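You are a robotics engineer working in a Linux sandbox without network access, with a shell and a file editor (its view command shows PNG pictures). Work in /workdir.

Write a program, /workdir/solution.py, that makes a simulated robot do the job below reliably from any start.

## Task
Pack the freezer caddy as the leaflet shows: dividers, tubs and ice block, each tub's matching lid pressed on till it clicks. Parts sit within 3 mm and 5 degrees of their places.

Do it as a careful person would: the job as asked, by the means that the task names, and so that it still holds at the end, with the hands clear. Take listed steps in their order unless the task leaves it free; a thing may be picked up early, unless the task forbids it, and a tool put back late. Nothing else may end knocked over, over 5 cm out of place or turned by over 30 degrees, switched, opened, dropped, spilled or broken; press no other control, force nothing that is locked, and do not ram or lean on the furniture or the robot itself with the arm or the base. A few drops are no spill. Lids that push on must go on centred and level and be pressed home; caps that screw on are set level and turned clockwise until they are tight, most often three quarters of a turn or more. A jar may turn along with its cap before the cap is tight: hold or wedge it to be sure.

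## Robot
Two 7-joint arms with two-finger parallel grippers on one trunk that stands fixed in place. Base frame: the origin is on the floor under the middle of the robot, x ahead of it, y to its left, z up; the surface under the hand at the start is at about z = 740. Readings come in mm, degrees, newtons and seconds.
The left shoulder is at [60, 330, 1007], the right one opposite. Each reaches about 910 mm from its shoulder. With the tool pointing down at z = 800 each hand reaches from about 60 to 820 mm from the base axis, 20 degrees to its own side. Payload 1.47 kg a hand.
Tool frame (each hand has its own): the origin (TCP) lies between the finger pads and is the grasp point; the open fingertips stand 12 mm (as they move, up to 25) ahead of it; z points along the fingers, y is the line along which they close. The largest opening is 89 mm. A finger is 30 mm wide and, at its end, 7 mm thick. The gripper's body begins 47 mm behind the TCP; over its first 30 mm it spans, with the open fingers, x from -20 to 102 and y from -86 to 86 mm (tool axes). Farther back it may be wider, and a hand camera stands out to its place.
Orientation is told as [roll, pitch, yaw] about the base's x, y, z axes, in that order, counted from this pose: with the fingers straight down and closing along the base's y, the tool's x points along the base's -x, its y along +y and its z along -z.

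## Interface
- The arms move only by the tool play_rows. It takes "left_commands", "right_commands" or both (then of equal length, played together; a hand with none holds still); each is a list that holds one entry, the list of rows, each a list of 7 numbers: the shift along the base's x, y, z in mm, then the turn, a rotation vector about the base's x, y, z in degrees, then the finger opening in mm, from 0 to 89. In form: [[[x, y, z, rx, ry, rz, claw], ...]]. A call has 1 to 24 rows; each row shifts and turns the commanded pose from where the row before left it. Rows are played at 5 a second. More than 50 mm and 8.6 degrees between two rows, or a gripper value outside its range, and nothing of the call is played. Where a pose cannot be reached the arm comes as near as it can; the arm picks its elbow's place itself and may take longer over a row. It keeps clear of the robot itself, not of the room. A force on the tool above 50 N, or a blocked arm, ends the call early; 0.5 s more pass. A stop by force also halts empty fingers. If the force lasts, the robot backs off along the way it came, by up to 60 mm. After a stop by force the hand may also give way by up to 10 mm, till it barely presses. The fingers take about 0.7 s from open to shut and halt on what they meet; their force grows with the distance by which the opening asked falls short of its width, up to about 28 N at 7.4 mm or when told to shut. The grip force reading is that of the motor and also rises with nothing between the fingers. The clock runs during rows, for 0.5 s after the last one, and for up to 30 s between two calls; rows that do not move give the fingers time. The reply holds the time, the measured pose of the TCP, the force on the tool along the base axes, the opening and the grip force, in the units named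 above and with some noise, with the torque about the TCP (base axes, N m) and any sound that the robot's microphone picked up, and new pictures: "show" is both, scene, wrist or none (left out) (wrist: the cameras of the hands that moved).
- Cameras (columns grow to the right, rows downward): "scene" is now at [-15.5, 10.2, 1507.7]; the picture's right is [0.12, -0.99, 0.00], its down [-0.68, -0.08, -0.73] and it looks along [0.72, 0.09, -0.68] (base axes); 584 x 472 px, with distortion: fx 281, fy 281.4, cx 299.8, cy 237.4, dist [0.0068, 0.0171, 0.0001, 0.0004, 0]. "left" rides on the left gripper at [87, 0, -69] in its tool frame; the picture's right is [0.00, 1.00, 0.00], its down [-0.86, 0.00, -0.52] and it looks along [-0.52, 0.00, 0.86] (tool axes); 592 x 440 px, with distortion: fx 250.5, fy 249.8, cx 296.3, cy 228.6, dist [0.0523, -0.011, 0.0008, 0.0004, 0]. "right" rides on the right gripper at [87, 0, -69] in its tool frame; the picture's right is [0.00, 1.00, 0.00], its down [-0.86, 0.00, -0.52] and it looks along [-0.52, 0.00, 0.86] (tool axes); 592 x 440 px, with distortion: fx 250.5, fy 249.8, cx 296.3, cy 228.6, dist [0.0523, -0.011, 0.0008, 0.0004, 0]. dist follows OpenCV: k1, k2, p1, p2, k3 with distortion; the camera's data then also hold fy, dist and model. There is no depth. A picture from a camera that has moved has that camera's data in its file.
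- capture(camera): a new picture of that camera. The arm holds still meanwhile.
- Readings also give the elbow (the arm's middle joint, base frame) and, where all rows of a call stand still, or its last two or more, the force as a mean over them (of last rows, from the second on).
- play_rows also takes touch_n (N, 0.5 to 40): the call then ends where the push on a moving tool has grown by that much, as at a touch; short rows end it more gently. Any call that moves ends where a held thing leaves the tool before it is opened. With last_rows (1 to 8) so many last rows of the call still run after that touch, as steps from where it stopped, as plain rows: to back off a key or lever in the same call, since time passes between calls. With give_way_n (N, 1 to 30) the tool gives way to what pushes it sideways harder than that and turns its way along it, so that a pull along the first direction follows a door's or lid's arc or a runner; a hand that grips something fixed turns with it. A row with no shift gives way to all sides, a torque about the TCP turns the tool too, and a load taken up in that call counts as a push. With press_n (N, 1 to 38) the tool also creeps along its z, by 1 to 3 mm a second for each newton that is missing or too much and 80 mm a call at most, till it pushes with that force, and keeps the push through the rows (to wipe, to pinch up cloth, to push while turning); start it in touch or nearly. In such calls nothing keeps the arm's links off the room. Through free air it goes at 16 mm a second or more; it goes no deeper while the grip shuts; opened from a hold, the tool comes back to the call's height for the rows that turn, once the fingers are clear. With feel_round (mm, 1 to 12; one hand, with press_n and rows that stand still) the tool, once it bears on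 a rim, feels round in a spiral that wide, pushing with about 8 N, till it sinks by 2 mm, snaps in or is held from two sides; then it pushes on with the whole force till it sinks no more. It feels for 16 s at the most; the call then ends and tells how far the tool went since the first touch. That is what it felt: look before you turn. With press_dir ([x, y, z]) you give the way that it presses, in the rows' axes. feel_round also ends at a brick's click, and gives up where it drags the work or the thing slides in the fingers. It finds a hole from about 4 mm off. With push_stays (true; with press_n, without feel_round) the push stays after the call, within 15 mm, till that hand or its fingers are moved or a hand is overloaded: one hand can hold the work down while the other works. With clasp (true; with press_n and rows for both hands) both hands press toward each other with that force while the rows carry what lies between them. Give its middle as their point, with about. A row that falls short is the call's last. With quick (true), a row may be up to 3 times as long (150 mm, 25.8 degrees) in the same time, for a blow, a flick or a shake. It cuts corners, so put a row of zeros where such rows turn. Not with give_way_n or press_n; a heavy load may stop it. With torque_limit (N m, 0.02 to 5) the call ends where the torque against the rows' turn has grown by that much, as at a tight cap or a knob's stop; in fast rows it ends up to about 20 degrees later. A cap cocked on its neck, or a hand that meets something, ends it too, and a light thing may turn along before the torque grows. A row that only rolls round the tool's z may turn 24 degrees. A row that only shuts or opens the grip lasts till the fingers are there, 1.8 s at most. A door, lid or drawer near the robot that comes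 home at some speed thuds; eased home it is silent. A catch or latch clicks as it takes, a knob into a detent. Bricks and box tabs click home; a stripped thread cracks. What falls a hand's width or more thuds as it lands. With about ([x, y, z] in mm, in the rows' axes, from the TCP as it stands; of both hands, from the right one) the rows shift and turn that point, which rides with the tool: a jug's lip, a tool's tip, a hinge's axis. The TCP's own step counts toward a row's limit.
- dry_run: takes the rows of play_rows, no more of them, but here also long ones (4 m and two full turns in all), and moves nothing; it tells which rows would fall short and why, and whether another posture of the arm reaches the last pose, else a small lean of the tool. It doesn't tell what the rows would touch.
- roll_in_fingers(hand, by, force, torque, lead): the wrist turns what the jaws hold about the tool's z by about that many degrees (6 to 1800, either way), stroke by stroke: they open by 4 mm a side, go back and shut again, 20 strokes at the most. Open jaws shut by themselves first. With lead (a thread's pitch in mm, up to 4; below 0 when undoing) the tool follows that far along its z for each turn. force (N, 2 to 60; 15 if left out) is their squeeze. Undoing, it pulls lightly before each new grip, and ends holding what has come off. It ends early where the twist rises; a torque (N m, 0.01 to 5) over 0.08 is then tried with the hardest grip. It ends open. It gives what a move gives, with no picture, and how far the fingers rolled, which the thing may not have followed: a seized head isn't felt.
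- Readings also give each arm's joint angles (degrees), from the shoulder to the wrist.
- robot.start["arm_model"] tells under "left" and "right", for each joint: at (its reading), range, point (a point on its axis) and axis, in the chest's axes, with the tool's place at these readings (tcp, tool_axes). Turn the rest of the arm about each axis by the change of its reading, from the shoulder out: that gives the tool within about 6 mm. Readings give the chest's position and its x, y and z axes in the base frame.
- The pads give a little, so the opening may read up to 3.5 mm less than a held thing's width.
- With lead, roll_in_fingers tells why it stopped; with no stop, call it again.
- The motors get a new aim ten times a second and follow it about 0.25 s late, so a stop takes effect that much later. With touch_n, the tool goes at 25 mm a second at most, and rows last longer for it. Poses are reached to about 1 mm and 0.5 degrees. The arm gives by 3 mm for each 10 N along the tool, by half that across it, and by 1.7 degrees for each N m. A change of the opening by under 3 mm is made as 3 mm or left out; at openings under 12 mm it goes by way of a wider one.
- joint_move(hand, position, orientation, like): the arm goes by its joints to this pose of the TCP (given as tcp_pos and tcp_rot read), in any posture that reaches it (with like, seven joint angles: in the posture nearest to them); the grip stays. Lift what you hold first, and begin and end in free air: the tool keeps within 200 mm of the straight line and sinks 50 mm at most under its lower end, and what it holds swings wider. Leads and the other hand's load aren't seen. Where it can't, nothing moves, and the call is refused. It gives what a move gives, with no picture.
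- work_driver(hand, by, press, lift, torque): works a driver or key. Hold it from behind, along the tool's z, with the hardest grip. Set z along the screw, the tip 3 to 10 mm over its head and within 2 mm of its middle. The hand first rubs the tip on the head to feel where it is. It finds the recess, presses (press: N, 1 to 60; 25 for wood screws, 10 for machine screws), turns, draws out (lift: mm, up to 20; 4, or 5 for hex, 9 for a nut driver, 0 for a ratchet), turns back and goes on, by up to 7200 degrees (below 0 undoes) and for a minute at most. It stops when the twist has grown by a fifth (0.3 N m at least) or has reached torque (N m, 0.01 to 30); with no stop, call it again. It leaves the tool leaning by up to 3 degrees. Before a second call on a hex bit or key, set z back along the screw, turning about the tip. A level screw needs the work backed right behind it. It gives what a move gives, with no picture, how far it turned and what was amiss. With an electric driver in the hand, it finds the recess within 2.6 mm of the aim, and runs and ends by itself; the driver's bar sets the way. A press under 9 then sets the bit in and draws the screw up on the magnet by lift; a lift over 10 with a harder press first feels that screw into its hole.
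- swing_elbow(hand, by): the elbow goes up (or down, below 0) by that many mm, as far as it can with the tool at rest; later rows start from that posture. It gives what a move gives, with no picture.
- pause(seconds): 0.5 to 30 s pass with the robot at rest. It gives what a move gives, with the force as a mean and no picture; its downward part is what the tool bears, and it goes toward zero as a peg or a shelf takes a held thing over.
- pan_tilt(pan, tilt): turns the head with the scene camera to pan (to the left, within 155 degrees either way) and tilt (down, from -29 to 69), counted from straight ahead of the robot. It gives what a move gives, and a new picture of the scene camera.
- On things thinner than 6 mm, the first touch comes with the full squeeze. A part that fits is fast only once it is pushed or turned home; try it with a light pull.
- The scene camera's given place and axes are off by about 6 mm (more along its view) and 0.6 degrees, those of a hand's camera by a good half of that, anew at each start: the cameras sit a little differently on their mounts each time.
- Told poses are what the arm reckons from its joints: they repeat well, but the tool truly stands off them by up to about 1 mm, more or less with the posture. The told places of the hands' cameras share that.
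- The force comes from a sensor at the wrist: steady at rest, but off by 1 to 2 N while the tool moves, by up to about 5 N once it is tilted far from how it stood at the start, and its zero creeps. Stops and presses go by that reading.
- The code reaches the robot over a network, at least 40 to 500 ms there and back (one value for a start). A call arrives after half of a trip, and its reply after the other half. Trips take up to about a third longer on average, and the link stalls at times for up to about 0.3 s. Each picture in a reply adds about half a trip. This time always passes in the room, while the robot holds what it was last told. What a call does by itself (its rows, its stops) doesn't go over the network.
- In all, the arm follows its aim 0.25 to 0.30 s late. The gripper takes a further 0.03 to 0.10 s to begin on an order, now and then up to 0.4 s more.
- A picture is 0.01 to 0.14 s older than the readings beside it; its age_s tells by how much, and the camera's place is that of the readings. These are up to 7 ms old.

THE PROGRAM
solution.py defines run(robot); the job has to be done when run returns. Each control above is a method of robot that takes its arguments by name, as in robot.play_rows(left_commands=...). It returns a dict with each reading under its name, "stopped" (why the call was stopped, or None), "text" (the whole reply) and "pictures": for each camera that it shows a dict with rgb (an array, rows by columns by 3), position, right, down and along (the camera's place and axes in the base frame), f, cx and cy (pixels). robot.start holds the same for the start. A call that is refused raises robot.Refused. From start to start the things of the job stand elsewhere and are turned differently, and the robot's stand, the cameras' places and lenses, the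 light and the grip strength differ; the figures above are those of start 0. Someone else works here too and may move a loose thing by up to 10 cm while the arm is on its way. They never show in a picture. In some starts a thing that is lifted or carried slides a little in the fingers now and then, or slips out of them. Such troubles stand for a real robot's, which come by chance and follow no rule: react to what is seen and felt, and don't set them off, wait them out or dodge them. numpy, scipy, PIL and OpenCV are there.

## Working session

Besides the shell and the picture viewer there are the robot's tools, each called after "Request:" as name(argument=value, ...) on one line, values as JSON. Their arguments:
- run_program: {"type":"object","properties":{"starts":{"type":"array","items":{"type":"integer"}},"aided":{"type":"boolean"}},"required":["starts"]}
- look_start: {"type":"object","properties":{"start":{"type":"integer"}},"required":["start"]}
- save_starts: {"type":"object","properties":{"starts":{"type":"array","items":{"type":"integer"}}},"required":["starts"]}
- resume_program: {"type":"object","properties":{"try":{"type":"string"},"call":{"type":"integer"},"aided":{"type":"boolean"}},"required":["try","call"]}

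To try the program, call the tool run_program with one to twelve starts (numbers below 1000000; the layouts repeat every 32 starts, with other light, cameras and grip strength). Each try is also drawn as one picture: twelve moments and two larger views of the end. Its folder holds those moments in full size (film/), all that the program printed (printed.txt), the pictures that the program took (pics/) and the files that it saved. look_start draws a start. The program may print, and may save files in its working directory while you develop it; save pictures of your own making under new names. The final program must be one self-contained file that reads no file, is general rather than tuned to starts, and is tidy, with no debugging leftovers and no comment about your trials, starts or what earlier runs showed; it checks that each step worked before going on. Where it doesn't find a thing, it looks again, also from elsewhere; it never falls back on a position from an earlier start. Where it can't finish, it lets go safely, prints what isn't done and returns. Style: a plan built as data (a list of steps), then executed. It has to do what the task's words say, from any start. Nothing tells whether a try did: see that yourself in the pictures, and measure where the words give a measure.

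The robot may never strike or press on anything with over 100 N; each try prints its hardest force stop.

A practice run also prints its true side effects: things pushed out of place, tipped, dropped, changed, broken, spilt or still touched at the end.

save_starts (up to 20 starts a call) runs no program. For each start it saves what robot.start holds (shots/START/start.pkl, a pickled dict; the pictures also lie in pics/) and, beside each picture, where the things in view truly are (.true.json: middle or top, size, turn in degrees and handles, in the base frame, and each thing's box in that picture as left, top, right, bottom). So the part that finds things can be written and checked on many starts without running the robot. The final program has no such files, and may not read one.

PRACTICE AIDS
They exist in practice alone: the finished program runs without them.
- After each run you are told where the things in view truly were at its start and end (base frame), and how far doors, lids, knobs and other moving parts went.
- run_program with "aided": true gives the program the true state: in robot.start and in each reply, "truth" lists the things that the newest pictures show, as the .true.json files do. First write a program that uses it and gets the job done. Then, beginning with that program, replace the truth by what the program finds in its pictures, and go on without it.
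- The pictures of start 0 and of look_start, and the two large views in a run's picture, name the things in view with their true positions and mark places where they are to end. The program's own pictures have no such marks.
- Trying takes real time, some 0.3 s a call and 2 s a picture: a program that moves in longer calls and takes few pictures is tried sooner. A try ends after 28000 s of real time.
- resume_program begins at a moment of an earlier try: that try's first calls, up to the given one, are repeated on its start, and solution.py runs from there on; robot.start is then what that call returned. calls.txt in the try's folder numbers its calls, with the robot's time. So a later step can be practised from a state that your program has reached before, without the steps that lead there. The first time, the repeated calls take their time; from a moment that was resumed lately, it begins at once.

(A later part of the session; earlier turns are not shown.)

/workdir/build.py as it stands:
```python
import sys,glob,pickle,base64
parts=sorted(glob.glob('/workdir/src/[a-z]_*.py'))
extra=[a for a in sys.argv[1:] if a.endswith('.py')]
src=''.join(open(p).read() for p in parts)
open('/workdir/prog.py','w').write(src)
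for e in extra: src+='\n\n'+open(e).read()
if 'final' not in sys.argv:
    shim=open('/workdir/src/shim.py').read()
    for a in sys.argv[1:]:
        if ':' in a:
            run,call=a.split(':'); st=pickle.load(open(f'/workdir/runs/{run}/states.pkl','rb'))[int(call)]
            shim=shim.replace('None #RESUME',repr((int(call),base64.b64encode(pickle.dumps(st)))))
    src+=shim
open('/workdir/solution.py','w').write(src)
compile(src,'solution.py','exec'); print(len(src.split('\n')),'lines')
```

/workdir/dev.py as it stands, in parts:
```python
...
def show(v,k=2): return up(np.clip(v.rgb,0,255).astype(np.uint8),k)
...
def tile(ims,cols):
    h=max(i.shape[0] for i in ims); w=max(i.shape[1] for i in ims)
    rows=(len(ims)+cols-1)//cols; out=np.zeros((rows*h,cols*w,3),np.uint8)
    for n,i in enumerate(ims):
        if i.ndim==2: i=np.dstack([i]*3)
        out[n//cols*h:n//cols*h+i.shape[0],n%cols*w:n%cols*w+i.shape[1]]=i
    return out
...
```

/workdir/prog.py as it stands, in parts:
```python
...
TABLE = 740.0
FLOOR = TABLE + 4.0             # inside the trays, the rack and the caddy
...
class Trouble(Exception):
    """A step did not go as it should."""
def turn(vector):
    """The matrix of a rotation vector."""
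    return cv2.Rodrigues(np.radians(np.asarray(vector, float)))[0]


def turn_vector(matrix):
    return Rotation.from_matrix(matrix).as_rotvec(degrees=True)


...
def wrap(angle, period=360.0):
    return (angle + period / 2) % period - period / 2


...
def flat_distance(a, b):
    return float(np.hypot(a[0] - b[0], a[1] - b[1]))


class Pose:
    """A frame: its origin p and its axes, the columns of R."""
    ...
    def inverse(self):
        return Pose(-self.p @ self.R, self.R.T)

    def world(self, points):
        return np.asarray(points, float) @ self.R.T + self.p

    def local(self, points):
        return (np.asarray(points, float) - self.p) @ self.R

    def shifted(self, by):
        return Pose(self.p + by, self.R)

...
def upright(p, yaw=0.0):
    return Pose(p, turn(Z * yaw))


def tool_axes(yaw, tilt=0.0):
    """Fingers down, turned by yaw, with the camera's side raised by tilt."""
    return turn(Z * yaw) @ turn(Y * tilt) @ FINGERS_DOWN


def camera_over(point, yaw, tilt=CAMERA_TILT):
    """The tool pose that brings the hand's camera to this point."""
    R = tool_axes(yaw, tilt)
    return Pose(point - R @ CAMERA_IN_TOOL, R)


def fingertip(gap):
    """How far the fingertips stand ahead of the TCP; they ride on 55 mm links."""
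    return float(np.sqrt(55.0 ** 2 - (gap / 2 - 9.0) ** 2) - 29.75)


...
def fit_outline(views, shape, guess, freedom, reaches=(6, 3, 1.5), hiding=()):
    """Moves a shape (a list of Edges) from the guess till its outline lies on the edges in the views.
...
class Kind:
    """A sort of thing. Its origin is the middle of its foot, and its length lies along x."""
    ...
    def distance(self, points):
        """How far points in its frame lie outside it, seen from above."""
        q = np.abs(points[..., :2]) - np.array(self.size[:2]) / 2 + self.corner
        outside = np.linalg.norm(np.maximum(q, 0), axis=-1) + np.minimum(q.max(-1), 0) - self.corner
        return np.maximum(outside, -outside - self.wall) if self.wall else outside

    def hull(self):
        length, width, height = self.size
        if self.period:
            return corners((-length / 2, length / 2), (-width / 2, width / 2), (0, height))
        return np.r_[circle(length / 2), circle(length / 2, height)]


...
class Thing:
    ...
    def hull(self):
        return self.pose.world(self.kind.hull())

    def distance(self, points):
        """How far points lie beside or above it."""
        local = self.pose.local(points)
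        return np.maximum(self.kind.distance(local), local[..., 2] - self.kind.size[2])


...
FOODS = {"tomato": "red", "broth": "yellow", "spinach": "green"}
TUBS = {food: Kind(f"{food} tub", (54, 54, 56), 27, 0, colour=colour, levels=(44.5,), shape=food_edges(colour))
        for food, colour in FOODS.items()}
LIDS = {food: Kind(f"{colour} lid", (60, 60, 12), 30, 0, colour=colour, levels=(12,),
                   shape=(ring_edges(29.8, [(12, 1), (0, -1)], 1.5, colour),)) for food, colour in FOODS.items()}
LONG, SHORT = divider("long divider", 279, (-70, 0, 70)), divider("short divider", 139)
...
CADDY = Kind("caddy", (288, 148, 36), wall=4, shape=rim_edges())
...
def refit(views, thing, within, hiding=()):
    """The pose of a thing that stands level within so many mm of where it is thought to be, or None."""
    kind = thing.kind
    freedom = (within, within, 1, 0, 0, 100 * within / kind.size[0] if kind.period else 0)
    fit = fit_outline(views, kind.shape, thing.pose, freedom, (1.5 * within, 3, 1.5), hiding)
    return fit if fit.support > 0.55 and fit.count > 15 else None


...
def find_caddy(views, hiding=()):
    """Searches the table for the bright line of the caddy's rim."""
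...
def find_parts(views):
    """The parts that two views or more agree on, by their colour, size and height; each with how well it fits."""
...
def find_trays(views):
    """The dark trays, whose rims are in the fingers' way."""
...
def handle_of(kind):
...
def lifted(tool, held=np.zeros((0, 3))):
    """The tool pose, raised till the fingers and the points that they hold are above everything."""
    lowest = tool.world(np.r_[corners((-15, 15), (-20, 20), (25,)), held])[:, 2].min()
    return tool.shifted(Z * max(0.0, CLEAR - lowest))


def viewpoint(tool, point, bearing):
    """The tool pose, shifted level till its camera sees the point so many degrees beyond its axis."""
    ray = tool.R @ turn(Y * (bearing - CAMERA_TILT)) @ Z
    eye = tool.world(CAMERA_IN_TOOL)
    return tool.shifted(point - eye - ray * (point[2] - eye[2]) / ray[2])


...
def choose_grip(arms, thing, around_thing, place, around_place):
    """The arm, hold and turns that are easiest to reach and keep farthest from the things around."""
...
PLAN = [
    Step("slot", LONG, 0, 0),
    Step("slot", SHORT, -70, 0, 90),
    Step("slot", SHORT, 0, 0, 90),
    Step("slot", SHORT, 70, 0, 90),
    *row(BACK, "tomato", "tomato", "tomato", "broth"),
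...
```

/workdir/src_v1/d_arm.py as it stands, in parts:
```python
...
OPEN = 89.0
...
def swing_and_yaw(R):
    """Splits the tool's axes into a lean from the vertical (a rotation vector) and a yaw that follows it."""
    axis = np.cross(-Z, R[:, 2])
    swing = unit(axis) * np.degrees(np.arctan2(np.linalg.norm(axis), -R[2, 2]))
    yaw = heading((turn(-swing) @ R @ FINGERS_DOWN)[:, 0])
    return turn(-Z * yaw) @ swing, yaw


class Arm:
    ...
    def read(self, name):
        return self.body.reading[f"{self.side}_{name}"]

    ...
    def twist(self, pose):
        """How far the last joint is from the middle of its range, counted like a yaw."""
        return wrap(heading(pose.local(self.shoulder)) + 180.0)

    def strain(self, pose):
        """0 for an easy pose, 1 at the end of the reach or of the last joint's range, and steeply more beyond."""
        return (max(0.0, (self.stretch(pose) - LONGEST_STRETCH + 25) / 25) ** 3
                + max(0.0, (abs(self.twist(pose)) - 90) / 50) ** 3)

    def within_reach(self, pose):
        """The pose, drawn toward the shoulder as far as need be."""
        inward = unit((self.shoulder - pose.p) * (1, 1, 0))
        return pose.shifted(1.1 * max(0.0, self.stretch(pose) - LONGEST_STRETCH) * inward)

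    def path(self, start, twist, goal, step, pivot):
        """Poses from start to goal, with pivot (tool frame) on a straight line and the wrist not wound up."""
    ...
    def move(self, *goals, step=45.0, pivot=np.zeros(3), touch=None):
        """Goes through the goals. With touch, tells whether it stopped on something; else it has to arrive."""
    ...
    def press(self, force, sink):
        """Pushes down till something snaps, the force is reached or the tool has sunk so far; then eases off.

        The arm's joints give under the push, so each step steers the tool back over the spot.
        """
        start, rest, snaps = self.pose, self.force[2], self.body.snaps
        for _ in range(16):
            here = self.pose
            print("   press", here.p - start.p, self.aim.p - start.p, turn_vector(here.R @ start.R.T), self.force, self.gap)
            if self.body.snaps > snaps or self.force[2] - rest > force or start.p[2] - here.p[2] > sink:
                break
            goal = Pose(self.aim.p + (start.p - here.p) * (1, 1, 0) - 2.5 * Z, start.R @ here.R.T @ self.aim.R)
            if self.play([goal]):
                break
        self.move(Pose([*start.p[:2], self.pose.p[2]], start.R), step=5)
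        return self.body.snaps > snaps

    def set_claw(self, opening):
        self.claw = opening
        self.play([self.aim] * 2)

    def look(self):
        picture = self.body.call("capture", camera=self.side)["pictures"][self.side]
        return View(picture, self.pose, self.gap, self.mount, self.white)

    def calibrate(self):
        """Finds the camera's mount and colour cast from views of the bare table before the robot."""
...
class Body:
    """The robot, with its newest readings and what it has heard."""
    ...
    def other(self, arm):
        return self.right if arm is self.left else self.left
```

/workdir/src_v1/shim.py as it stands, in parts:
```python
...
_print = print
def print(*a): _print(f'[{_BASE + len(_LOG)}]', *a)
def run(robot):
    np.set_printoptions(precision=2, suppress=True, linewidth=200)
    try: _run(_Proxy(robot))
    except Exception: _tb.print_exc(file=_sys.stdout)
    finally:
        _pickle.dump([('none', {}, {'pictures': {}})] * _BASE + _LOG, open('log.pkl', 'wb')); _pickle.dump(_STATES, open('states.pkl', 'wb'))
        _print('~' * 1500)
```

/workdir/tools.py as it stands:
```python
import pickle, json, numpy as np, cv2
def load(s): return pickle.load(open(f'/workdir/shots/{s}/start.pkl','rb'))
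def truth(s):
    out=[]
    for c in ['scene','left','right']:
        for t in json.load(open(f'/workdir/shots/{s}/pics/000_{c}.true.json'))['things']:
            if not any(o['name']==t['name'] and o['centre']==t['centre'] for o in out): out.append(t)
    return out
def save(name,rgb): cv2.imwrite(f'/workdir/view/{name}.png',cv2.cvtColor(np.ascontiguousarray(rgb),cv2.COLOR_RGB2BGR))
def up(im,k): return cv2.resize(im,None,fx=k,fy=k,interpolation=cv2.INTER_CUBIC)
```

```bash
cd /workdir && cat > src/f_packer.py <<'E'


# ---------------------------------------------------------------- skills

LID_SEAT = 48.0                 # of a closed lid's lower edge over its tub's foot
TUB_FOR = {LIDS[food]: TUBS[food] for food in FOODS}


@dataclass(eq=False)
class Step:
    """One part and its place in the caddy, whose x runs to the right and whose y runs to the back."""
    skill: str
    kind: Kind
    x: float
    y: float
    yaw: float = 0.0

    @property
    def pose(self):
        return upright((self.x, self.y, FLOOR - TABLE + (LID_SEAT if self.skill == "cap" else 0)), self.yaw)

    def __str__(self):
        return f"the {self.kind.name} at {self.x:.0f}, {self.y:.0f} mm from the caddy's middle"


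@dataclass
class Load:
    """A thing in a hand."""
    arm: Arm
    kind: Kind
    grasp: Pose                 # the tool's pose in the thing's frame
    origin: Pose                # the tool's pose at which it was gripped

    @property
    def points(self):
        return self.grasp.local(self.kind.hull())

    @property
    def held(self):
        width = handle_of(self.kind).width
        return width - min(3.5, width / 2) < self.arm.gap < width + 2.5

    def locate(self, view):
        """Corrects the grasp by where the hand's camera sees the thing."""
        guess = view.tool @ self.grasp.inverse()
        fit = refit([view], Thing(self.kind, guess), 3)
        free = fit_outline([view], self.kind.shape, guess, (4, 4, 4, 5, 5, 3)) #DBG
        print("   in hand", fit and (guess.local(fit.pose.p), round(fit.support, 2), fit.count), "free", guess.local(free.pose.p), turn_vector(guess.R.T @ free.pose.R), round(free.support, 2)) #DBG
        if not fit or not self.held:
            raise Trouble(f"the {self.kind.name} does not lie in the fingers as it should")
        self.grasp = Pose([*fit.pose.p[:2], guess.p[2]], fit.pose.R).inverse() @ view.tool


def leaflet_behind(divider_pose):
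    """The leaflet, which leans back behind the rack."""
    foot = Pose((divider_pose.p[0] + 35, divider_pose.p[1], FLOOR), turn(Y * -60) @ turn(Z * 90))
    return Thing(Kind("leaflet", (430, 330, 10)), foot @ Pose((0, -165, -10)))


class Packer:
    """What is known of the table, and the skills that pack the caddy."""

    def __init__(self, robot):
        self.body = Body(robot)
        self.arms = (self.body.left, self.body.right)
        self.caddy, self.leaflet, self.load = None, None, None
        self.loose, self.trays, self.done = [], [], []

    def park(self, arm):
        home = Pose((370, 380 * arm.sign, 1000), tool_axes(135 * arm.sign))
        if np.linalg.norm(arm.pose.p - home.p) > 10:
            arm.move(lifted(arm.aim).shifted(Z * 20), home)

    def use(self, arm):
        self.park(self.body.other(arm))
        return arm

    def prepare(self):
        for arm in self.arms:
            self.use(arm).calibrate()
        self.survey()

    # Looking

    def survey(self):
        """Looks over the whole table with both hands' cameras."""
        found, caddies, self.trays = [], [], []
        for arm, line in zip(self.arms, ((480, 340, 180, 20), (-420, -280, -120, 40))):
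            self.use(arm).claw = 10
            views = []
            for y in line:
                arm.move(camera_over(np.array([600, y, 1090.0]), 180))
                views.append(arm.look())
            found += find_parts(views)
            caddies.append(find_caddy(views))
            self.trays += find_trays(views)
        caddies = [fit for fit in caddies if fit]
        if not caddies:
            raise Trouble("the caddy was not found")
        self.note_caddy(max(caddies, key=lambda fit: fit.count * fit.support).pose)
        self.loose = []
        for _, thing in sorted(found, key=lambda entry: -entry[0]):
            if all(other.distance(thing.pose.p) > 6 for other in self.loose + self.packed()):
                self.loose.append(thing)
        for thing in self.loose:
            if thing.kind is LONG and not self.leaflet:
                self.leaflet = leaflet_behind(thing.pose)
        print("survey", self.caddy.pose.p, self.caddy.pose.yaw, len(self.loose), len(self.trays), [(t.kind.name, *np.round(t.pose.p[:2])) for t in self.loose]) #DBG

    def note_caddy(self, pose):
        ahead = self.caddy.pose.yaw if self.caddy else -90
        self.caddy = Thing(CADDY, upright([*pose.p[:2], TABLE], ahead + wrap(pose.yaw - ahead, 180)))

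    def packed(self):
        return [Thing(step.kind, self.caddy.pose @ step.pose) for step in self.done]

    def obstacles(self, but=None):
        things = self.loose + self.packed() + self.trays + [self.caddy, self.leaflet]
        return [thing for thing in things if thing and thing is not but]

    def spot(self, thing, view, within):
        """Corrects a thing's pose by a view from close by."""
        fit = refit([view], thing, within)
        print("   spot", fit and (thing.pose.local(fit.pose.p), round(fit.pose.yaw - thing.pose.yaw, 1), round(fit.support, 2), fit.count)) #DBG
        if not fit or flat_distance(fit.pose.p, thing.pose.p) > 1.7 * within:
            raise Trouble(f"the {thing.kind.name} is not where it was")
        thing.pose = upright([*fit.pose.p[:2], thing.pose.p[2]], fit.pose.yaw)

    def spot_caddy(self, arm, view, hiding):
        """Corrects the caddy's pose by a view, or searches for it. Tells whether it has been moved."""
        before = self.caddy.pose.p
        fit = refit([view], self.caddy, 4, hiding + [thing.hull() for thing in self.packed()])
        print("   caddy", fit and (fit.pose.p - before, round(fit.pose.yaw - self.caddy.pose.yaw, 2), round(fit.support, 2), fit.count, fit.doubt[[0, 1, 5]])) #DBG
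        if not fit:
            arm.move(arm.within_reach(arm.aim.shifted(Z * 90)))
            fit = find_caddy([view, arm.look()])
        if not fit:
            raise Trouble("the caddy is not where it was")
        self.note_caddy(fit.pose)
        return flat_distance(before, fit.pose.p) > 8

    # Picking

    def choose(self, step, things):
        """Of these things, the one that is easiest to bring to the step's place, and the grip for it."""
        place = self.caddy.pose @ step.pose
        around_place = [thing for thing in self.obstacles() if flat_distance(thing.pose.p, place.p) > 10
                        or thing.kind is CADDY]
        options = [(thing, choose_grip(self.arms, thing, self.obstacles(thing), place, around_place))
                   for thing in things if thing.kind is step.kind]
        if not options:
            raise Trouble(f"no {step.kind.name} was found")
        return min(options, key=lambda option: option[1].cost)

    def take(self, thing, grip):
        """Looks at the thing from close by, grips it and lifts it clear."""
        arm, kind, handle = self.use(grip.arm), thing.kind, handle_of(thing.kind)
        tool = thing.pose @ grip.pick @ grip.hold
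        print("   take", arm.side, "cost %.1f" % grip.cost, "at", thing.pose.p, "tilt", swing_and_yaw(tool.R)) #DBG
        top = np.r_[tool.p[:2] if handle.period else thing.pose.p[:2], thing.pose.p[2] + kind.levels[-1]]
        arm.claw = OPEN
        arm.move(lifted(arm.aim), viewpoint(lifted(tool), top, -8 if handle.period else 18))
        self.spot(thing, arm.look(), 6)
        tool = thing.pose @ grip.pick @ grip.hold
        arm.claw = handle.opening
        arm.move(lifted(tool), tool.shifted(Z * (kind.size[2] - handle.low + 6)))
        if arm.move(tool, step=4, touch=5):
            raise Trouble(f"the fingers met something beside the {kind.name}")
        self.spot(thing, arm.look(), 3)
        arm.set_claw(max(0.0, handle.width - 12))
        print("   gripped", arm.gap, arm.read("grasp_force"), arm.force, arm.pose.p - tool.p) #DBG
        hold = grip.hold.shifted(Z * (arm.pose.p[2] - tool.p[2]))
        load = self.load = Load(arm, kind, grip.place @ hold, arm.pose)
        self.loose.remove(thing)
        if not load.held:
            raise Trouble(f"the {kind.name} is not in the fingers")
        arm.move(tool.shifted(Z * 14), step=5)
        arm.move(lifted(tool, load.points))

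    # Placing

    def find_place(self, step):
        """Carries the load near its place, and gives that place as the hand's camera sees it."""
        load, arm = self.load, self.load.arm
        for _ in range(3):
            place = self.caddy.pose @ step.pose
            above = lifted(place @ load.grasp, load.points)
            arm.move(above.shifted(Z * 60) if step.skill == "slot" else viewpoint(above, np.r_[place.p[:2], FLOOR + 40], 18),
                     pivot=load.points.mean(0))
            view = arm.look()
            load.locate(view)
            hiding = [view.tool.world(load.points)]
            if not self.spot_caddy(arm, view, hiding):
                break
        place = self.caddy.pose @ step.pose
        if step.skill == "cap":
            fit = refit([view], Thing(TUB_FOR[step.kind], place.shifted(-Z * LID_SEAT)), 4, hiding)
            print("   tub", fit and (fit.pose.p - place.p + Z * LID_SEAT, round(fit.support, 2), fit.count)) #DBG
            if not fit:
                raise Trouble(f"the {TUB_FOR[step.kind].name} is not in its place")
            place = Pose([*fit.pose.p[:2], place.p[2]], place.R)
        return place

    def set_down(self, step, hover, touch):
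        """Lowers the load into its place from that height and lets go. Gives the place."""
        load, arm = self.load, self.load.arm
        for _ in range(3):
            place = self.find_place(step)
            arm.move(lifted(place @ load.grasp, load.points), (place @ load.grasp).shifted(Z * hover))
            load.locate(arm.look())
            tool = place @ load.grasp
            if flat_distance(tool.p, arm.aim.p) > 2:
                arm.move(tool.shifted(Z * hover))
            arm.aim = Pose([*arm.aim.p[:2], arm.aim.p[2]], arm.aim.R)
            poses = arm.path(tool.shifted(Z * hover), arm.twist(tool), tool.shifted(Z * 6), 4, np.zeros(3))
            touched = arm.move(tool.shifted(Z * (hover - 2)), tool.shifted(-Z * 1.5), step=2.5, touch=touch)
            print("   lowered", touched, arm.pose.p - tool.p, turn_vector(arm.pose.R @ tool.R.T), arm.force) #DBG
            if arm.pose.p[2] - tool.p[2] < 4:
                self.release()
                return place
            arm.move(lifted(arm.aim, load.points), step=12)
        raise Trouble(f"the {step.kind.name} does not go into its place")

    def release(self):
        arm, kind, handle = self.load.arm, self.load.kind, handle_of(self.load.kind)
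        self.load = None
        arm.set_claw(handle.opening)
        arm.move(arm.aim.shifted(Z * (kind.size[2] - handle.low + 12)), step=10)

    def press_lid(self, arm, place):
        """Presses on the lid's middle with shut fingers, as upright as the arm reaches. Tells whether it clicked."""
        top, yaw = place.p + Z * 12, swing_and_yaw(arm.aim.R)[1]
        tools = [Pose(top, tool_axes(yaw, tilt)) @ Pose((13 * bool(tilt), 0, -fingertip(0))) for tilt in range(0, 35, 5)]
        tool = min(tools, key=lambda tool: arm.strain(tool) + (1 + tool.R[2, 2]) * 20)
        arm.set_claw(0)
        arm.move(tool.shifted(Z * 10))
        touched = arm.move(tool.shifted(-Z * 4), step=2, touch=4)
        print("   tips", touched, arm.pose.p - tool.p, swing_and_yaw(tool.R)) #DBG
        clicked = touched and arm.pose.p[2] - tool.p[2] < 5 and arm.press(38, 6)
        arm.move(arm.aim.shifted(Z * 15), step=8)
        return clicked

    def inspect(self, step, arm):
        """Looks at the part just placed. Gives it as it stands, and whether that is near enough to its place."""
        place = self.caddy.pose @ step.pose
        station = viewpoint(lifted(arm.aim).shifted(Z * 50), np.r_[place.p[:2], FLOOR + 40], 10)
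        if step.skill == "slot":
            aside = station.R[:, 1]
            station = station.shifted(60 * aside * np.sign(aside @ (arm.shoulder - station.p)))
        arm.claw = OPEN
        arm.move(lifted(arm.aim), arm.within_reach(station))
        view = arm.look()
        self.spot_caddy(arm, view, [Thing(step.kind, place).hull()])
        place = self.caddy.pose @ step.pose
        thing = Thing(step.kind, place)
        self.spot(thing, view, 5)
        print("   off", self.caddy.pose.local(thing.pose.p) - step.pose.p, round(wrap(thing.pose.yaw - place.yaw), 1)) #DBG
        return thing, flat_distance(thing.pose.p, place.p) < 2.0 and abs(wrap(thing.pose.yaw - place.yaw)) < 3

    def slot(self, step, arm):
        self.set_down(step, 41, 6)
        return self.inspect(step, arm)[0], True

    def stand(self, step, arm):
        self.set_down(step, 41, 4)
        return self.inspect(step, arm)

    def cap(self, step, arm):
        clicked = self.press_lid(arm, self.set_down(step, 15, 4))
        print("   clicked", clicked) #DBG
        return self.inspect(step, arm)[0], clicked

    # Carrying out a step

    def let_go(self):
        """Puts back what a hand still holds, and raises both hands clear."""
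        if self.load and self.load.held:
            arm, tool = self.load.arm, self.load.origin
            arm.move(lifted(arm.aim, self.load.points), lifted(tool, self.load.points), pivot=self.load.points.mean(0))
            arm.move(tool.shifted(-Z * 1.5), step=4, touch=4)
        if self.load:
            self.release()
        for arm in self.arms:
            if lifted(arm.aim).p[2] > arm.aim.p[2] + 1:
                arm.move(lifted(arm.aim), step=15)

    def do(self, step):
        """Does a step and checks it. After a trouble it looks over the table again and begins anew."""
        candidates = self.loose
        for _ in range(6):
            try:
                thing, grip = self.choose(step, candidates)
                self.take(thing, grip)
                thing, good = getattr(self, step.skill)(step, grip.arm)
                if good:
                    self.done.append(step)
                    return
                self.loose.append(thing)
                candidates = [thing]
            except Trouble as trouble:
                print(f"Trouble with {step}: {trouble}")
                self.let_go()
                self.survey()
                candidates = self.loose
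        raise Trouble(f"{step} did not succeed")
E
python3 - <<'E'
s=open('/workdir/src/f_packer.py').read()
s=s.replace('''            arm.aim = Pose([*arm.aim.p[:2], arm.aim.p[2]], arm.aim.R)
            poses = arm.path(tool.shifted(Z * hover), arm.twist(tool), tool.shifted(Z * 6), 4, np.zeros(3))
''','')
open('/workdir/src/f_packer.py','w').write(s)
s=open('/workdir/src/d_arm.py').read()
s=s.replace('''            print("   press", here.p - start.p, self.aim.p - start.p, turn_vector(here.R @ start.R.T), self.force, self.gap)
''','')
s=s.replace('''        self.move(Pose([*start.p[:2], self.pose.p[2]], start.R), step=5)
''','''        print("   pressed", _, self.pose.p - start.p, self.force) #DBG
        self.move(Pose([*start.p[:2], self.pose.p[2]], start.R), step=5)
''')
open('/workdir/src/d_arm.py','w').write(s)
s=open('/workdir/build.py').read()
s=s.replace("for e in extra:","if 'final' in sys.argv: src=''.join(l for l in src.splitlines(True) if '#DBG' not in l)\nfor e in extra:")
open('/workdir/build.py','w').write(s)
s=open('/workdir/src/shim.py').read()
s=s.replace("_print('~' * 1500)","_print('~' * 1800)")
open('/workdir/src/shim.py','w').write(s)
E
cat > exp3.py <<'E'
_find_place = Packer.find_place
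_OFF = {8:[(0,0)], 9:[(1.5,0)], 10:[(0,2.2)], 11:[(3,0)], 15:[(0,-1.5)], 16:[(-2.2,0)], 17:[(0,4.5)]}
def _fp(self, step):
    place = _find_place(self, step)
    offs = _OFF.get(PLAN.index(step))
    if offs:
        off = offs.pop(); print('   OFFSET', off)
        place = place.shifted(turn(Z*self.load.arm.pose.yaw) @ np.array([*off,0]))
    return place
Packer.find_place = _fp
E
python3 build.py exp3.py 010_start0:227
```

```text
1206 lines
```

Request:
resume_program(try="010_start0", call=227, aided=true)

```text
start 0: the program ran to its end; ended at 1168 s after 506 calls; force stops 0; side effects: none; picture: runs/012_start0/film.png
truly, at the start (base frame, mm): freezer caddy middle [584.0, 62.0, 758.0], turned -89.0 degrees; long divider middle [785.0, 57.0, 762.0], turned -84.0 degrees; short divider middle [706.0, 127.0, 762.0], turned -84.0 degrees; short divider middle [721.0, -28.0, 762.0], turned -84.0 degrees; short divider middle [757.0, -25.0, 762.0], turned -84.0 degrees; frozen tomato tub middle [672.0, 365.0, 772.0], turned -90.0 degrees; frozen tomato tub middle [589.0, 456.0, 772.0], turned 0.0 degrees; frozen tomato tub middle [781.0, 257.0, 772.0], turned 4.0 degrees; frozen broth tub middle [579.0, 366.0, 772.0], turned -90.0 degrees; frozen spinach tub middle [671.0, 274.0, 772.0], turned -90.0 degrees; frozen spinach tub middle [768.0, 374.0, 772.0], turned 65.0 degrees; frozen broth tub middle [702.0, 469.0, 772.0], turned -119.0 degrees; ice block middle [566.0, 277.0, 776.0], turned -16.0 degrees; tub lid middle [741.0, -348.0, 750.0], turned -60.0 degrees; tub lid middle [734.0, -178.0, 750.0], turned 27.0 degrees; tub lid middle [745.0, -261.0, 750.0], turned -91.0 degrees
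truly, at the end (base frame, mm): freezer caddy middle [581.0, 60.0, 758.0], turned -89.0 degrees; long divider middle [581.0, 60.0, 762.0], turned -89.0 degrees; short divider middle [579.0, 130.0, 762.0], turned 1.0 degrees; short divider middle [581.0, 60.0, 762.0], turned 1.0 degrees; short divider middle [582.0, -10.0, 762.0], turned 1.0 degrees; frozen tomato tub middle [614.0, 164.0, 772.0], turned -112.0 degrees; frozen tomato tub middle [616.0, 96.0, 772.0], turned -53.0 degrees; frozen tomato tub middle [617.0, 27.0, 772.0], turned -28.0 degrees; frozen broth tub middle [547.0, 23.0, 772.0], turned -133.0 degrees; frozen spinach tub middle [545.0, 164.0, 772.0], turned -107.0 degrees; frozen spinach tub middle [545.0, 92.0, 772.0], turned 19.0 degrees; frozen broth tub middle [618.0, -44.0, 772.0], turned -165.0 degrees; ice block middle [549.0, -48.0, 776.0], turned -88.0 degrees; tub lid middle [617.0, 27.0, 798.0], turned -43.0 degrees; tub lid middle [616.0, 96.0, 798.0], turned 22.0 degrees; tub lid middle [614.0, 164.0, 798.0], turned -39.0 degrees
rvey [580.19  59.36 740.  ] -88.73969337196262 0 2 []
Traceback (most recent call last):
  File "solution.py", line 1201, in run
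    try: _run(_Proxy(robot))
         ~~~~^^^^^^^^^^^^^^^
  File "solution.py", line 1137, in run
    packer.do(step)
    ~~~~~~~~~^^^^^^
  File "solution.py", line 1191, in _do2
    _STATES[_BASE + len(_LOG)] = _state(self); print('STEP', PLAN.index(step), step); return _do(self, step)
                                                                                             ~~~^^^^^^^^^^^^
  File "solution.py", line 1106, in do
    raise Trouble(f"{step} did not succeed")
<run_path>.Trouble: the ice block at 105, -35 mm from the caddy's middle did not succeed
~~~~~~~~~~~~~~~~~~~~~~~~~~~~~~~~~~~~~~~~~~~~~~~~~~~~~~~~~~~~~~~~~~~~~~~~~~~~~~~~~~~~~~~~~~~~~~~~~~~~~~~~~~~~~~~~~~~~~~~~~~~~~~~~~~~~~~~~~~~~~~~~~~~~~~~~~~~~~~~~~~~~~~~~~~~~~~~~~~~~~~~~~~~~~~~~~~~~~~~~~~~~~~~~~~~~~~~~~~~~~~~~~~~~~~~~~~~~~~~~~~~~~~~~~~~~~~~~~~~~~~~~~~~~~~~~~~~~~~~~~~~~~~~~~~~~~~~~~~~~~~~~~~~~~~~~~~~~~~~~~~~~~~~~~~~~~~~~~~~~~~~~~~~~~~~~~~~~~~~~~~~~~~~~~~~~~~~~~~~~~~~~~~~~~~~~~~~~~~~~~~~~~~~~~~~~~~~~~~~~~~~~~~~~~~~~~~~~~~~~~~~~~~~~~~~~~~~~~~~~~~~~~~~~~~~~~~~~~~~~~~~~~~~~~~~~~~~~~~~~~~~~~~~~~~~~~~~~~~~~~~~~~~~~~~~~~~~~~~~~~~~~~~~~~~~~~~~~~~~~~~~~~~~~~~~~~~~~~~~~~~~~~~~~~~~~~~~~~~~~~~~~~~~~~~~~~~~~~~~~~~~~~~~~~~~~~~~~~~~~~~~~~~~~~~~~~~~~~~~~~~~~~~~~~~~~~~~~~~~~~~~~~~~~~~~~~~~~~~~~~~~~~~~~~~~~~~~~~~~~~~~~~~~~~~~~~~~~~~~~~~~~~~~~~~~~~~~~~~~~~~~~~~~~~~~~~~~~~~~~~~~~~~~~~~~~~~~~~~~~~~~~~~~~~~~~~~~~~~~~~~~~~~~~~~~~~~~~~~~~~~~~~~~~~~~~~~~~~~~~~~~~~~~~~~~~~~~~~~~~~~~~~~~~~~~~~~~~~~~~~~~~~~~~~~~~~~~~~~~~~~~~~~~~~~~~~~~~~~~~~~~~~~~~~~~~~~~~~~~~~~~~~~~~~~~~~~~~~~~~~~~~~~~~~~~~~~~~~~~~~~~~~~~~~~~~~~~~~~~~~~~~~~~~~~~~~~~~~~~~~~~~~~~~~~~~~~~~~~~~~~~~~~~~~~~~~~~~~~~~~~~~~~~~~~~~~~~~~~~~~~~~~~~~~~~~~~~~~~~~~~~~~~~~~~~~~~~~~~~~~~~~~~~~~~~~~~~~~~~~~~~~~~~~~~~~~~~~~~~~~~~~~~~~~~~~~~~~~~~~~~~~~~~~~~~~~~~~~~~~~~~~~~~~~~~~~~~~~~~~~~~~~~~~~~~~~~~~~~~~~~~~~~~~~~~~~~~~~~~~~~~~~~~~~~~~~~~~~~~~~~~~~~~~~~~~~~~~~~~~~~~~~~~~~~~~~~~~~~~~~~~~~~~~~~~~~~~~~~~~~~~~~~~~~~~~~~~~~~~~~~~~~~~~~~~~~~~~~~~~~~~~~~~~~~~~~~~~~~~~~~~~~~~~~~~~~~~~~~~~~~~~~~~~~~~~~~~~~~~~~~~~~~~~~~~~~~~~~~~~~~~~~~~~~~~~~~~~~~~~~~~~~~~~~~~~~~~~~~~~~~~~~~~~~~~~~~~~~~~~~~~~~~~~~~~~~~~~~~~~~~~~~~~~~~~~~~~~~~~~~~~~~~~~~~~~~~~~~~~~~~~~~~~~~~~~~~~~~~~~~~~~~~~~~~~~~~~~~~~~~~~~~~~~~~~~~~~~~~~~~~~~~~~~~~~~~~~~~~~~~~~~~~~~~~~~~~~~~~~~~~~~~~~~~~~~~~~~~~~~~~~~~~~~~~~~~~~~~~~~~~~~~~~~~~~~~~~~~~~~~~~~~~~~~~~~~~~~~~~~~~~~~~~~~~~~~~~~~~~~
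```

```bash
cd /workdir; grep -v '^~' runs/012_start0/printed.txt | cut -c1-175 | sed 's/array//g; s/np.float64//g' | awk 'NR<=22 || /OFFSET|STEP|lowered|tips|pressed|clicked|off |Trouble|gripped/' | head -120
```

```text
[227] STEP 8 the red lid at -105, 35 mm from the caddy's middle
[228]    take right cost 1.1 at [ 746.37 -260.68  744.  ] tilt (([ 0., 15.,  0.]), 170.0)
[230]    spot (([-0.48,  0.47, -1.5 ]), 0.0, 1.0, 64)
[233]    spot (([-0.28,  0.06, -1.36]), 0.0, 0.95, 63)
[234]    gripped 59.3 28.0 [-0.1 -0.2  0.3] [ 0.63  0.11 -0.05]
[238]    in hand (([ 0.2 , -0.34, -1.4 ]), 1.0, 49) free [ 0.5  -0.66 -2.15] [-1.25 -0.56  0.  ] 1.0
[238]    caddy (([ 2.4 ,  1.31, -1.  ]), -0.09, 0.95, 226, ([0.09, 0.07, 0.04]))
[238]    tub (([ 0.42, -1.32,  2.  ]), 0.84, 54)
[238]    OFFSET (0, 0)
[240]    in hand (([ 0.07,  0.5 , -0.72]), 0.82, 40) free [ 0.24  0.28 -1.28] [-1.58  0.3  -0.05] 0.78
[241]    lowered False [0.36 0.29 1.  ] [-0.01 -0.14 -0.08] [ 0.1 -0.7  3.3]
[246]    tips True [0.5  0.52 2.26] (([-0., 15.,  0.]), -138.77201342506004)
[255]    pressed 9 [ 0.4  0.3 -1.9] [-1.1 -1.5 20.6]
[257]    clicked True
[259]    caddy (([-0.02,  0.18, -0.96]), 0.05, 0.96, 285, ([0.12, 0.07, 0.05]))
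[259]    spot (([ 1.65,  0.25, -1.73]), 0.0, 1.0, 64)
[259]    off [1.65 0.25 0.  ] 0.0
[259] STEP 9 the red lid at -35, 35 mm from the caddy's middle
[259]    take right cost 0.5 at [ 735.31 -177.19  744.  ] tilt (([0., 5., 0.]), -130.0)
[261]    spot (([ 0.48,  0.88, -1.59]), 0.0, 1.0, 64)
[264]    spot (([-0.17, -0.13, -0.69]), 0.0, 0.85, 55)
[265]    gripped 60.1 27.6 [-0.3 -0.1  0.1] [ 0.41 -0.55  0.19]
[269]    OFFSET (1.5, 0)
[272]    lowered True [0.64 0.4  4.2 ] [0.19 0.23 0.06] [-0.3 -0.2  0.1]
[277] Trouble with the red lid at -35, 35 mm from the caddy's middle: the red lid does not lie in the fingers as it should
[306]    gripped 59.5 28.0 [-0.3 -0.2  0.4] [ 0.62 -0.27  0.09]
[308] Trouble with the red lid at -35, 35 mm from the caddy's middle: the right arm was stopped in row 4 (right hand): the held thing left the tool; the commanded pose is now 
[334]    gripped 59.5 28.0 [-0.6  0.   0.5] [-0.2  -0.29 -0.21]
[341]    lowered True [0.38 0.23 1.3 ] [-0.2  -0.09  0.07] [-0.4  0.   0.9]
[346]    tips True [0.53 0.34 1.45] (([0., 5., 0.]), -128.70855733823936)
[354]    pressed 8 [ 0.4  0.2 -1.9] [-1.8 -1.3 21.6]
[356]    clicked True
[358]    off [0.21 0.53 0.  ] 0.0
[358] STEP 10 the red lid at 35, 35 mm from the caddy's middle
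[364]    gripped 59.3 27.7 [ 0.2 -0.3  1. ] [0.62 0.09 0.66]
[368]    OFFSET (0, 2.2)
[371]    lowered True [-0.23  0.64  6.41] [-0.    0.    0.02] [ 0.1 -0.5  0.5]
[377]    lowered False [0.3  0.28 1.01] [-0.   -0.   -0.08] [-0.5 -0.7  3.6]
[382]    tips True [-0.19  0.15  1.29] (([0., 0., 0.]), -118.8546412348595)
[389]    pressed 7 [ 0.6  0.2 -1.6] [-1.1 -0.5 19.8]
[391]    clicked True
[393]    off [-0.43 -0.25  0.  ] 0.0
[393] STEP 11 the yellow lid at 105, 35 mm from the caddy's middle
[399]    gripped 58.8 27.8 [-0.4  0.3 -0.1] [-0.33 -0.3   0.32]
[403]    OFFSET (3, 0)
[406]    lowered True [ 0.96 -0.91  7.  ] [-0.08  0.06  0.04] [-0.8  0.1 -0.2]
[412]    lowered False [0.14 0.7  1.4 ] [ 0.17 -0.27  0.01] [-1.3 -0.1  3.1]
[417]    tips True [0.57 0.03 1.59] (([0., 0., 0.]), -128.80669433692606)
[424]    pressed 7 [ 0.5  0.3 -2.1] [-1.4 -0.5 21.6]
[426]    clicked True
[428]    off [ 1.09 -0.54  0.  ] 0.0
[428] STEP 12 the spinach tub at -105, -35 mm from the caddy's middle
[435]    gripped 53.6 27.9 [0.1 0.  0.5] [-0.2   0.4   0.28]
[442]    lowered True [ 0.38  0.03 -0.1 ] [ 0.06 -0.13  0.15] [ 0.2 -0.7 -0.4]
[446]    off [0.01 1.02 0.  ] 0.0
[446] STEP 13 the spinach tub at -35, -35 mm from the caddy's middle
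[452]    gripped 53.3 27.5 [-0.2 -0.5  0.3] [-0.05  0.19  0.76]
[459]    lowered True [ 0.14 -0.16  0.1 ] [-0.08  0.06  0.09] [ 0.3 -0.6  0.1]
[463]    off [0.82 0.65 0.  ] 0.0
[463] STEP 14 the broth tub at 35, -35 mm from the caddy's middle
[469]    gripped 53.6 27.6 [-0.3 -0.6  0.6] [0.45 0.07 0.28]
[476]    lowered False [ 0.39 -0.47  0.2 ] [-0.08  0.06  0.1 ] [-0.5 -0.5  2.7]
[480]    off [1.08 1.05 0.  ] 0.0
[480] STEP 15 the green lid at -105, -35 mm from the caddy's middle
[487]    gripped 63.7 28.2 [-1.  -0.2  3.5] [ 0.73 -0.62  1.69]
[487] Trouble with the green lid at -105, -35 mm from the caddy's middle: the green lid is not in the fingers
[514]    gripped 58.8 27.8 [-1.7  3.  10.7] [2.35 0.77 5.09]
[518]    OFFSET (0, -1.5)
[521]    lowered True [0.48 0.02 3.8 ] [-0.14  0.01 -0.18] [-0.3  0.5  0. ]
[526]    tips True [0.18 0.13 1.29] (([0., 0., 0.]), -139.00427866586725)
[534]    pressed 8 [ 0.5  0.4 -1.6] [-1.4 -0.6 20.7]
[536]    clicked True
[538]    off [0.71 1.16 0.  ] 0.0
[538] STEP 16 the green lid at -35, -35 mm from the caddy's middle
[544]    gripped 60.1 28.1 [-0.6  0.5  0. ] [ 0.47 -0.06  0.12]
[548]    OFFSET (-2.2, 0)
[551]    lowered True [0.19 0.43 7.2 ] [ 0.29 -0.14 -0.19] [0.1 0.8 0. ]
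[557]    lowered True [-0.07  0.26  1.2 ] [-0.07 -0.21 -0.24] [-0.3  0.5  0.2]
[562]    tips True [0.1  0.93 1.29] (([0., 0., 0.]), -134.00017453314675)
[569]    pressed 7 [ 0.3  0.1 -1.7] [ 0.1 -1.6 19.7]
[571]    clicked True
[573]    off [ 2.89 -0.23 -0.  ] 0.0
[573] STEP 17 the yellow lid at 35, -35 mm from the caddy's middle
[579]    gripped 59.5 27.9 [-0.3  0.6 -0.4] [ 0.23  0.02 -0.08]
[583]    OFFSET (0, 4.5)
[586]    lowered True [0.65 0.59 7.9 ] [-0.07 -0.21 -0.19] [-0.7  0.6  0.2]
[592]    lowered True [0.06 0.18 1.5 ] [ 0.14  0.   -0.17] [-0.5  1.   0.3]
[597]    tips True [-0.09 -0.67  1.39] (([0., 0., 0.]), -133.59987782686053)
[604]    pressed 7 [ 0.6  0.1 -1.7] [-1.   1.1 21.2]
[606]    clicked True
[608]    off [ 1.82 -0.34  0.  ] 0.0
[608] STEP 18 the ice block at 105, -35 mm from the caddy's middle
[615]    gripped 15.6 26.2 [ 0.  -0.6 -0.1] [ 0.16 -0.6   0.65]
[622]    lowered True [ 0.62 -0.49  0.4 ] [ 0.24 -0.16 -0.03] [ 0.1 -0.5 -2.1]
[626] Trouble with the ice block at 105, -35 mm from the caddy's middle: the ice block is not where it was
[643] Trouble with the ice block at 105, -35 mm from the caddy's middle: no ice block was found
[661] Trouble with the ice block at 105, -35 mm from the caddy's middle: no ice block was found
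[679] Trouble with the ice block at 105, -35 mm from the caddy's middle: no ice block was found
[697] Trouble with the ice block at 105, -35 mm from the caddy's middle: no ice block was found
[715] Trouble with the ice block at 105, -35 mm from the caddy's middle: no ice block was found
    _STATES[_BASE + len(_LOG)] = _state(self); print('STEP', PLAN.index(step), step); return _do(self, step)
    raise Trouble(f"{step} did not succeed")
<run_path>.Trouble: the ice block at 105, -35 mm from the caddy's middle did not succeed
```

```bash
cd /workdir && grep -v '^~' runs/012_start0/printed.txt | cut -c1-175 | sed 's/array//g; s/np.float64//g' | awk -F'[][]' '($2>=265 && $2<=280) || ($2>=480 && $2<=521) || ($2>=608 && $2<=626) || ($2>=538&&$2<=573)'; cat > /tmp/a.py <<'E'
from dev import *
V=views('012_start0',only=[269,271,275,277,483,486,510,513,611,614,626])
print(list(V))
save('a',tile([show(V[i],1) for i in V],3))
E
python3 /tmp/a.py
```

```text
[265]    gripped 60.1 27.6 [-0.3 -0.1  0.1] [ 0.41 -0.55  0.19]
[269]    in hand (([-0.08,  0.93, -0.68]), 0.88, 43) free [ 0.52  0.25 -1.73] [-0.69 -1.22 -0.  ] 0.88
[269]    caddy (([ 0.27,  0.04, -1.05]), -0.04, 0.96, 221, ([0.1 , 0.05, 0.04]))
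[269]    tub (([ 0.76, -1.45, -0.18]), 0.78, 50)
[269]    OFFSET (1.5, 0)
[271]    in hand (([ 0.02, -0.05, -0.51]), 0.84, 41) free [ 0.24 -0.27 -0.92] [-0.35 -0.45 -0.  ] 0.83
[272]    lowered True [0.64 0.4  4.2 ] [0.19 0.23 0.06] [-0.3 -0.2  0.1]
[275]    in hand (([-1.28,  1.27,  1.95]), 0.69, 33) free [ 0.95 -1.05 -1.88] [-4.05 -5.    0.  ] 0.86
[275]    caddy (([-0.23, -0.12, -1.36]), 0.0, 0.96, 220, ([0.1 , 0.05, 0.04]))
[275]    tub (([ 1.25, -1.01, -0.62]), 0.78, 50)
[277]    in hand None free [ 2.25 -1.93 -1.45] [-5.44 -5.57  0.  ] 0.73
[277] Trouble with the red lid at -35, 35 mm from the caddy's middle: the red lid does not lie in the fingers as it should
[480]    caddy (([-0.29, -0.21, -0.86]), -0.02, 0.99, 166, ([0.13, 0.07, 0.06]))
[480]    spot (([1.08, 1.05, 0.57]), 0.0, 0.97, 58)
[480]    off [1.08 1.05 0.  ] 0.0
[480] STEP 15 the green lid at -105, -35 mm from the caddy's middle
[481]    take right cost 0.4 at [ 550.42 -356.55  744.  ] tilt (([-0.,  5.,  0.]), 174.99999999999997)
[483]    spot (([ 0.37,  0.69, -1.94]), 0.0, 1.0, 64)
[486]    spot (([-0.04,  0.36, -1.24]), 0.0, 0.92, 60)
[487]    gripped 63.7 28.2 [-1.  -0.2  3.5] [ 0.73 -0.62  1.69]
[487] Trouble with the green lid at -105, -35 mm from the caddy's middle: the green lid is not in the fingers
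[508] survey [580.23  58.57 740.  ] -88.64050825198242 4 2 [('yellow lid', (652.0), (-347.0)), ('green lid', (598.0), (-154.0)), ('gree
[508]    take right cost 0.4 at [ 549.61 -354.12  744.  ] tilt (([0., 5., 0.]), 179.03624439239502)
[510]    spot (([-0.09, -0.02, -1.66]), 0.0, 1.0, 64)
[513]    spot (([ 0.22, -0.26, -0.89]), 0.0, 0.91, 59)
[514]    gripped 58.8 27.8 [-1.7  3.  10.7] [2.35 0.77 5.09]
[518]    in hand (([ 0.03, -0.7 , -0.04]), 0.9, 44) free [ 0.34 -1.15 -0.79] [-2.93  1.44 -0.  ] 1.0
[518]    caddy (([ 1.64,  1.98, -1.23]), -0.18, 0.9, 88, ([0.1 , 0.22, 0.13]))
[518]    tub (([ 1.  , -0.11, -1.88]), 0.83, 53)
[518]    OFFSET (0, -1.5)
[520]    in hand (([0.39, 0.31, 0.06]), 0.98, 47) free [ 0.93 -0.25 -0.94] [-2.61  0.72 -0.  ] 0.98
[521]    lowered True [0.48 0.02 3.8 ] [-0.14  0.01 -0.18] [-0.3  0.5  0. ]
[538]    caddy (([-0.08,  0.58, -1.01]), 0.12, 0.8, 148, ([0.13, 0.09, 0.05]))
[538]    spot (([ 0.71,  1.16, -2.41]), 0.0, 1.0, 67)
[538]    off [0.71 1.16 0.  ] 0.0
[538] STEP 16 the green lid at -35, -35 mm from the caddy's middle
[538]    take right cost 0.6 at [ 598.41 -153.78  744.  ] tilt (([0., 0., 0.]), -100.00000000000001)
[540]    spot (([-1.02,  0.15, -2.12]), 0.0, 1.0, 70)
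[543]    spot (([ 0.08,  0.13, -1.23]), 0.0, 0.86, 57)
[544]    gripped 60.1 28.1 [-0.6  0.5  0. ] [ 0.47 -0.06  0.12]
[548]    in hand (([ 0.08,  0.43, -0.81]), 1.0, 47) free [ 0.85 -0.33 -1.94] [-1.18 -0.87  0.  ] 1.0
[548]    caddy (([ 0.39, -0.94, -1.15]), -0.11, 0.91, 62, ([0.42, 0.15, 0.23]))
[548]    tub (([ 0.77, -1.42, -1.37]), 0.92, 59)
[548]    OFFSET (-2.2, 0)
[550]    in hand (([-0.63,  0.29, -0.89]), 0.94, 45) free [ 0.13 -0.35 -1.98] [-1.05 -0.94  0.  ] 0.94
[551]    lowered True [0.19 0.43 7.2 ] [ 0.29 -0.14 -0.19] [0.1 0.8 0. ]
[554]    in hand (([ 0.68, -0.22, -0.94]), 1.0, 47) free [ 1.42 -0.95 -2.02] [-1.09 -0.84 -0.  ] 1.0
[554]    caddy (([ 0.21,  1.12, -0.74]), 0.05, 0.9, 63, ([0.44, 0.15, 0.21]))
[554]    tub (([ 0.46, -2.37, -1.53]), 0.92, 59)
[556]    in hand (([-0.55,  0.45, -0.98]), 0.92, 44) free [ 0.37 -0.35 -2.29] [-1.26 -1.19  0.  ] 0.96
[557]    lowered True [-0.07  0.26  1.2 ] [-0.07 -0.21 -0.24] [-0.3  0.5  0.2]
[562]    tips True [0.1  0.93 1.29] (([0., 0., 0.]), -134.00017453314675)
[569]    pressed 7 [ 0.3  0.1 -1.7] [ 0.1 -1.6 19.7]
[571]    clicked True
[573]    caddy (([-0.34, -0.49, -1.17]), 0.1, 0.97, 124, ([0.14, 0.09, 0.07]))
[573]    spot (([ 2.89, -0.23, -2.74]), 0.0, 0.98, 65)
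[573]    off [ 2.89 -0.23 -0.  ] 0.0
[573] STEP 17 the yellow lid at 35, -35 mm from the caddy's middle
[573]    take right cost 0.7 at [ 651.89 -347.31  744.  ] tilt (([0., 0., 0.]), -110.00000000000001)
[608]    caddy (([-0.09, -0.02, -1.31]), -0.22, 0.96, 113, ([0.3 , 0.1 , 0.08]))
[608]    spot (([ 1.82, -0.34, -2.55]), 0.0, 1.0, 66)
[608]    off [ 1.82 -0.34  0.  ] 0.0
[608] STEP 18 the ice block at 105, -35 mm from the caddy's middle
[609]    take left cost 0.1 at [564.48 274.7  744.  ] tilt (([0., 0., 0.]), 175.59266766333522)
[611]    spot (([-0.32, -0.59, -2.34]), -2.0, 1.0, 70)
[614]    spot (([ 1.74, -0.15, -3.  ]), -0.4, 1.0, 60)
[615]    gripped 15.6 26.2 [ 0.  -0.6 -0.1] [ 0.16 -0.6   0.65]
[619]    in hand (([-0.67, -0.4 , -2.58]), 1.0, 68) free [-0.63 -0.37 -3.34] [ 0.11 -0.72  0.04] 1.0
[619]    caddy (([-1.75, -2.49, -0.59]), 0.02, 0.96, 132, ([0.1 , 0.16, 0.08]))
[621]    in hand (([ 0.15,  0.22, -2.77]), 0.91, 62) free [ 0.2   0.04 -3.49] [-0.17 -0.96 -0.23] 0.96
[622]    lowered True [ 0.62 -0.49  0.4 ] [ 0.24 -0.16 -0.03] [ 0.1 -0.5 -2.1]
[626]    caddy (([-0.39, -0.57, -0.44]), 0.13, 0.87, 107, ([0.15, 0.15, 0.1 ]))
[626]    spot None
[626] Trouble with the ice block at 105, -35 mm from the caddy's middle: the ice block is not where it was
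[269, 271, 275, 277, 483, 486, 510, 513, 611, 614, 626]
```

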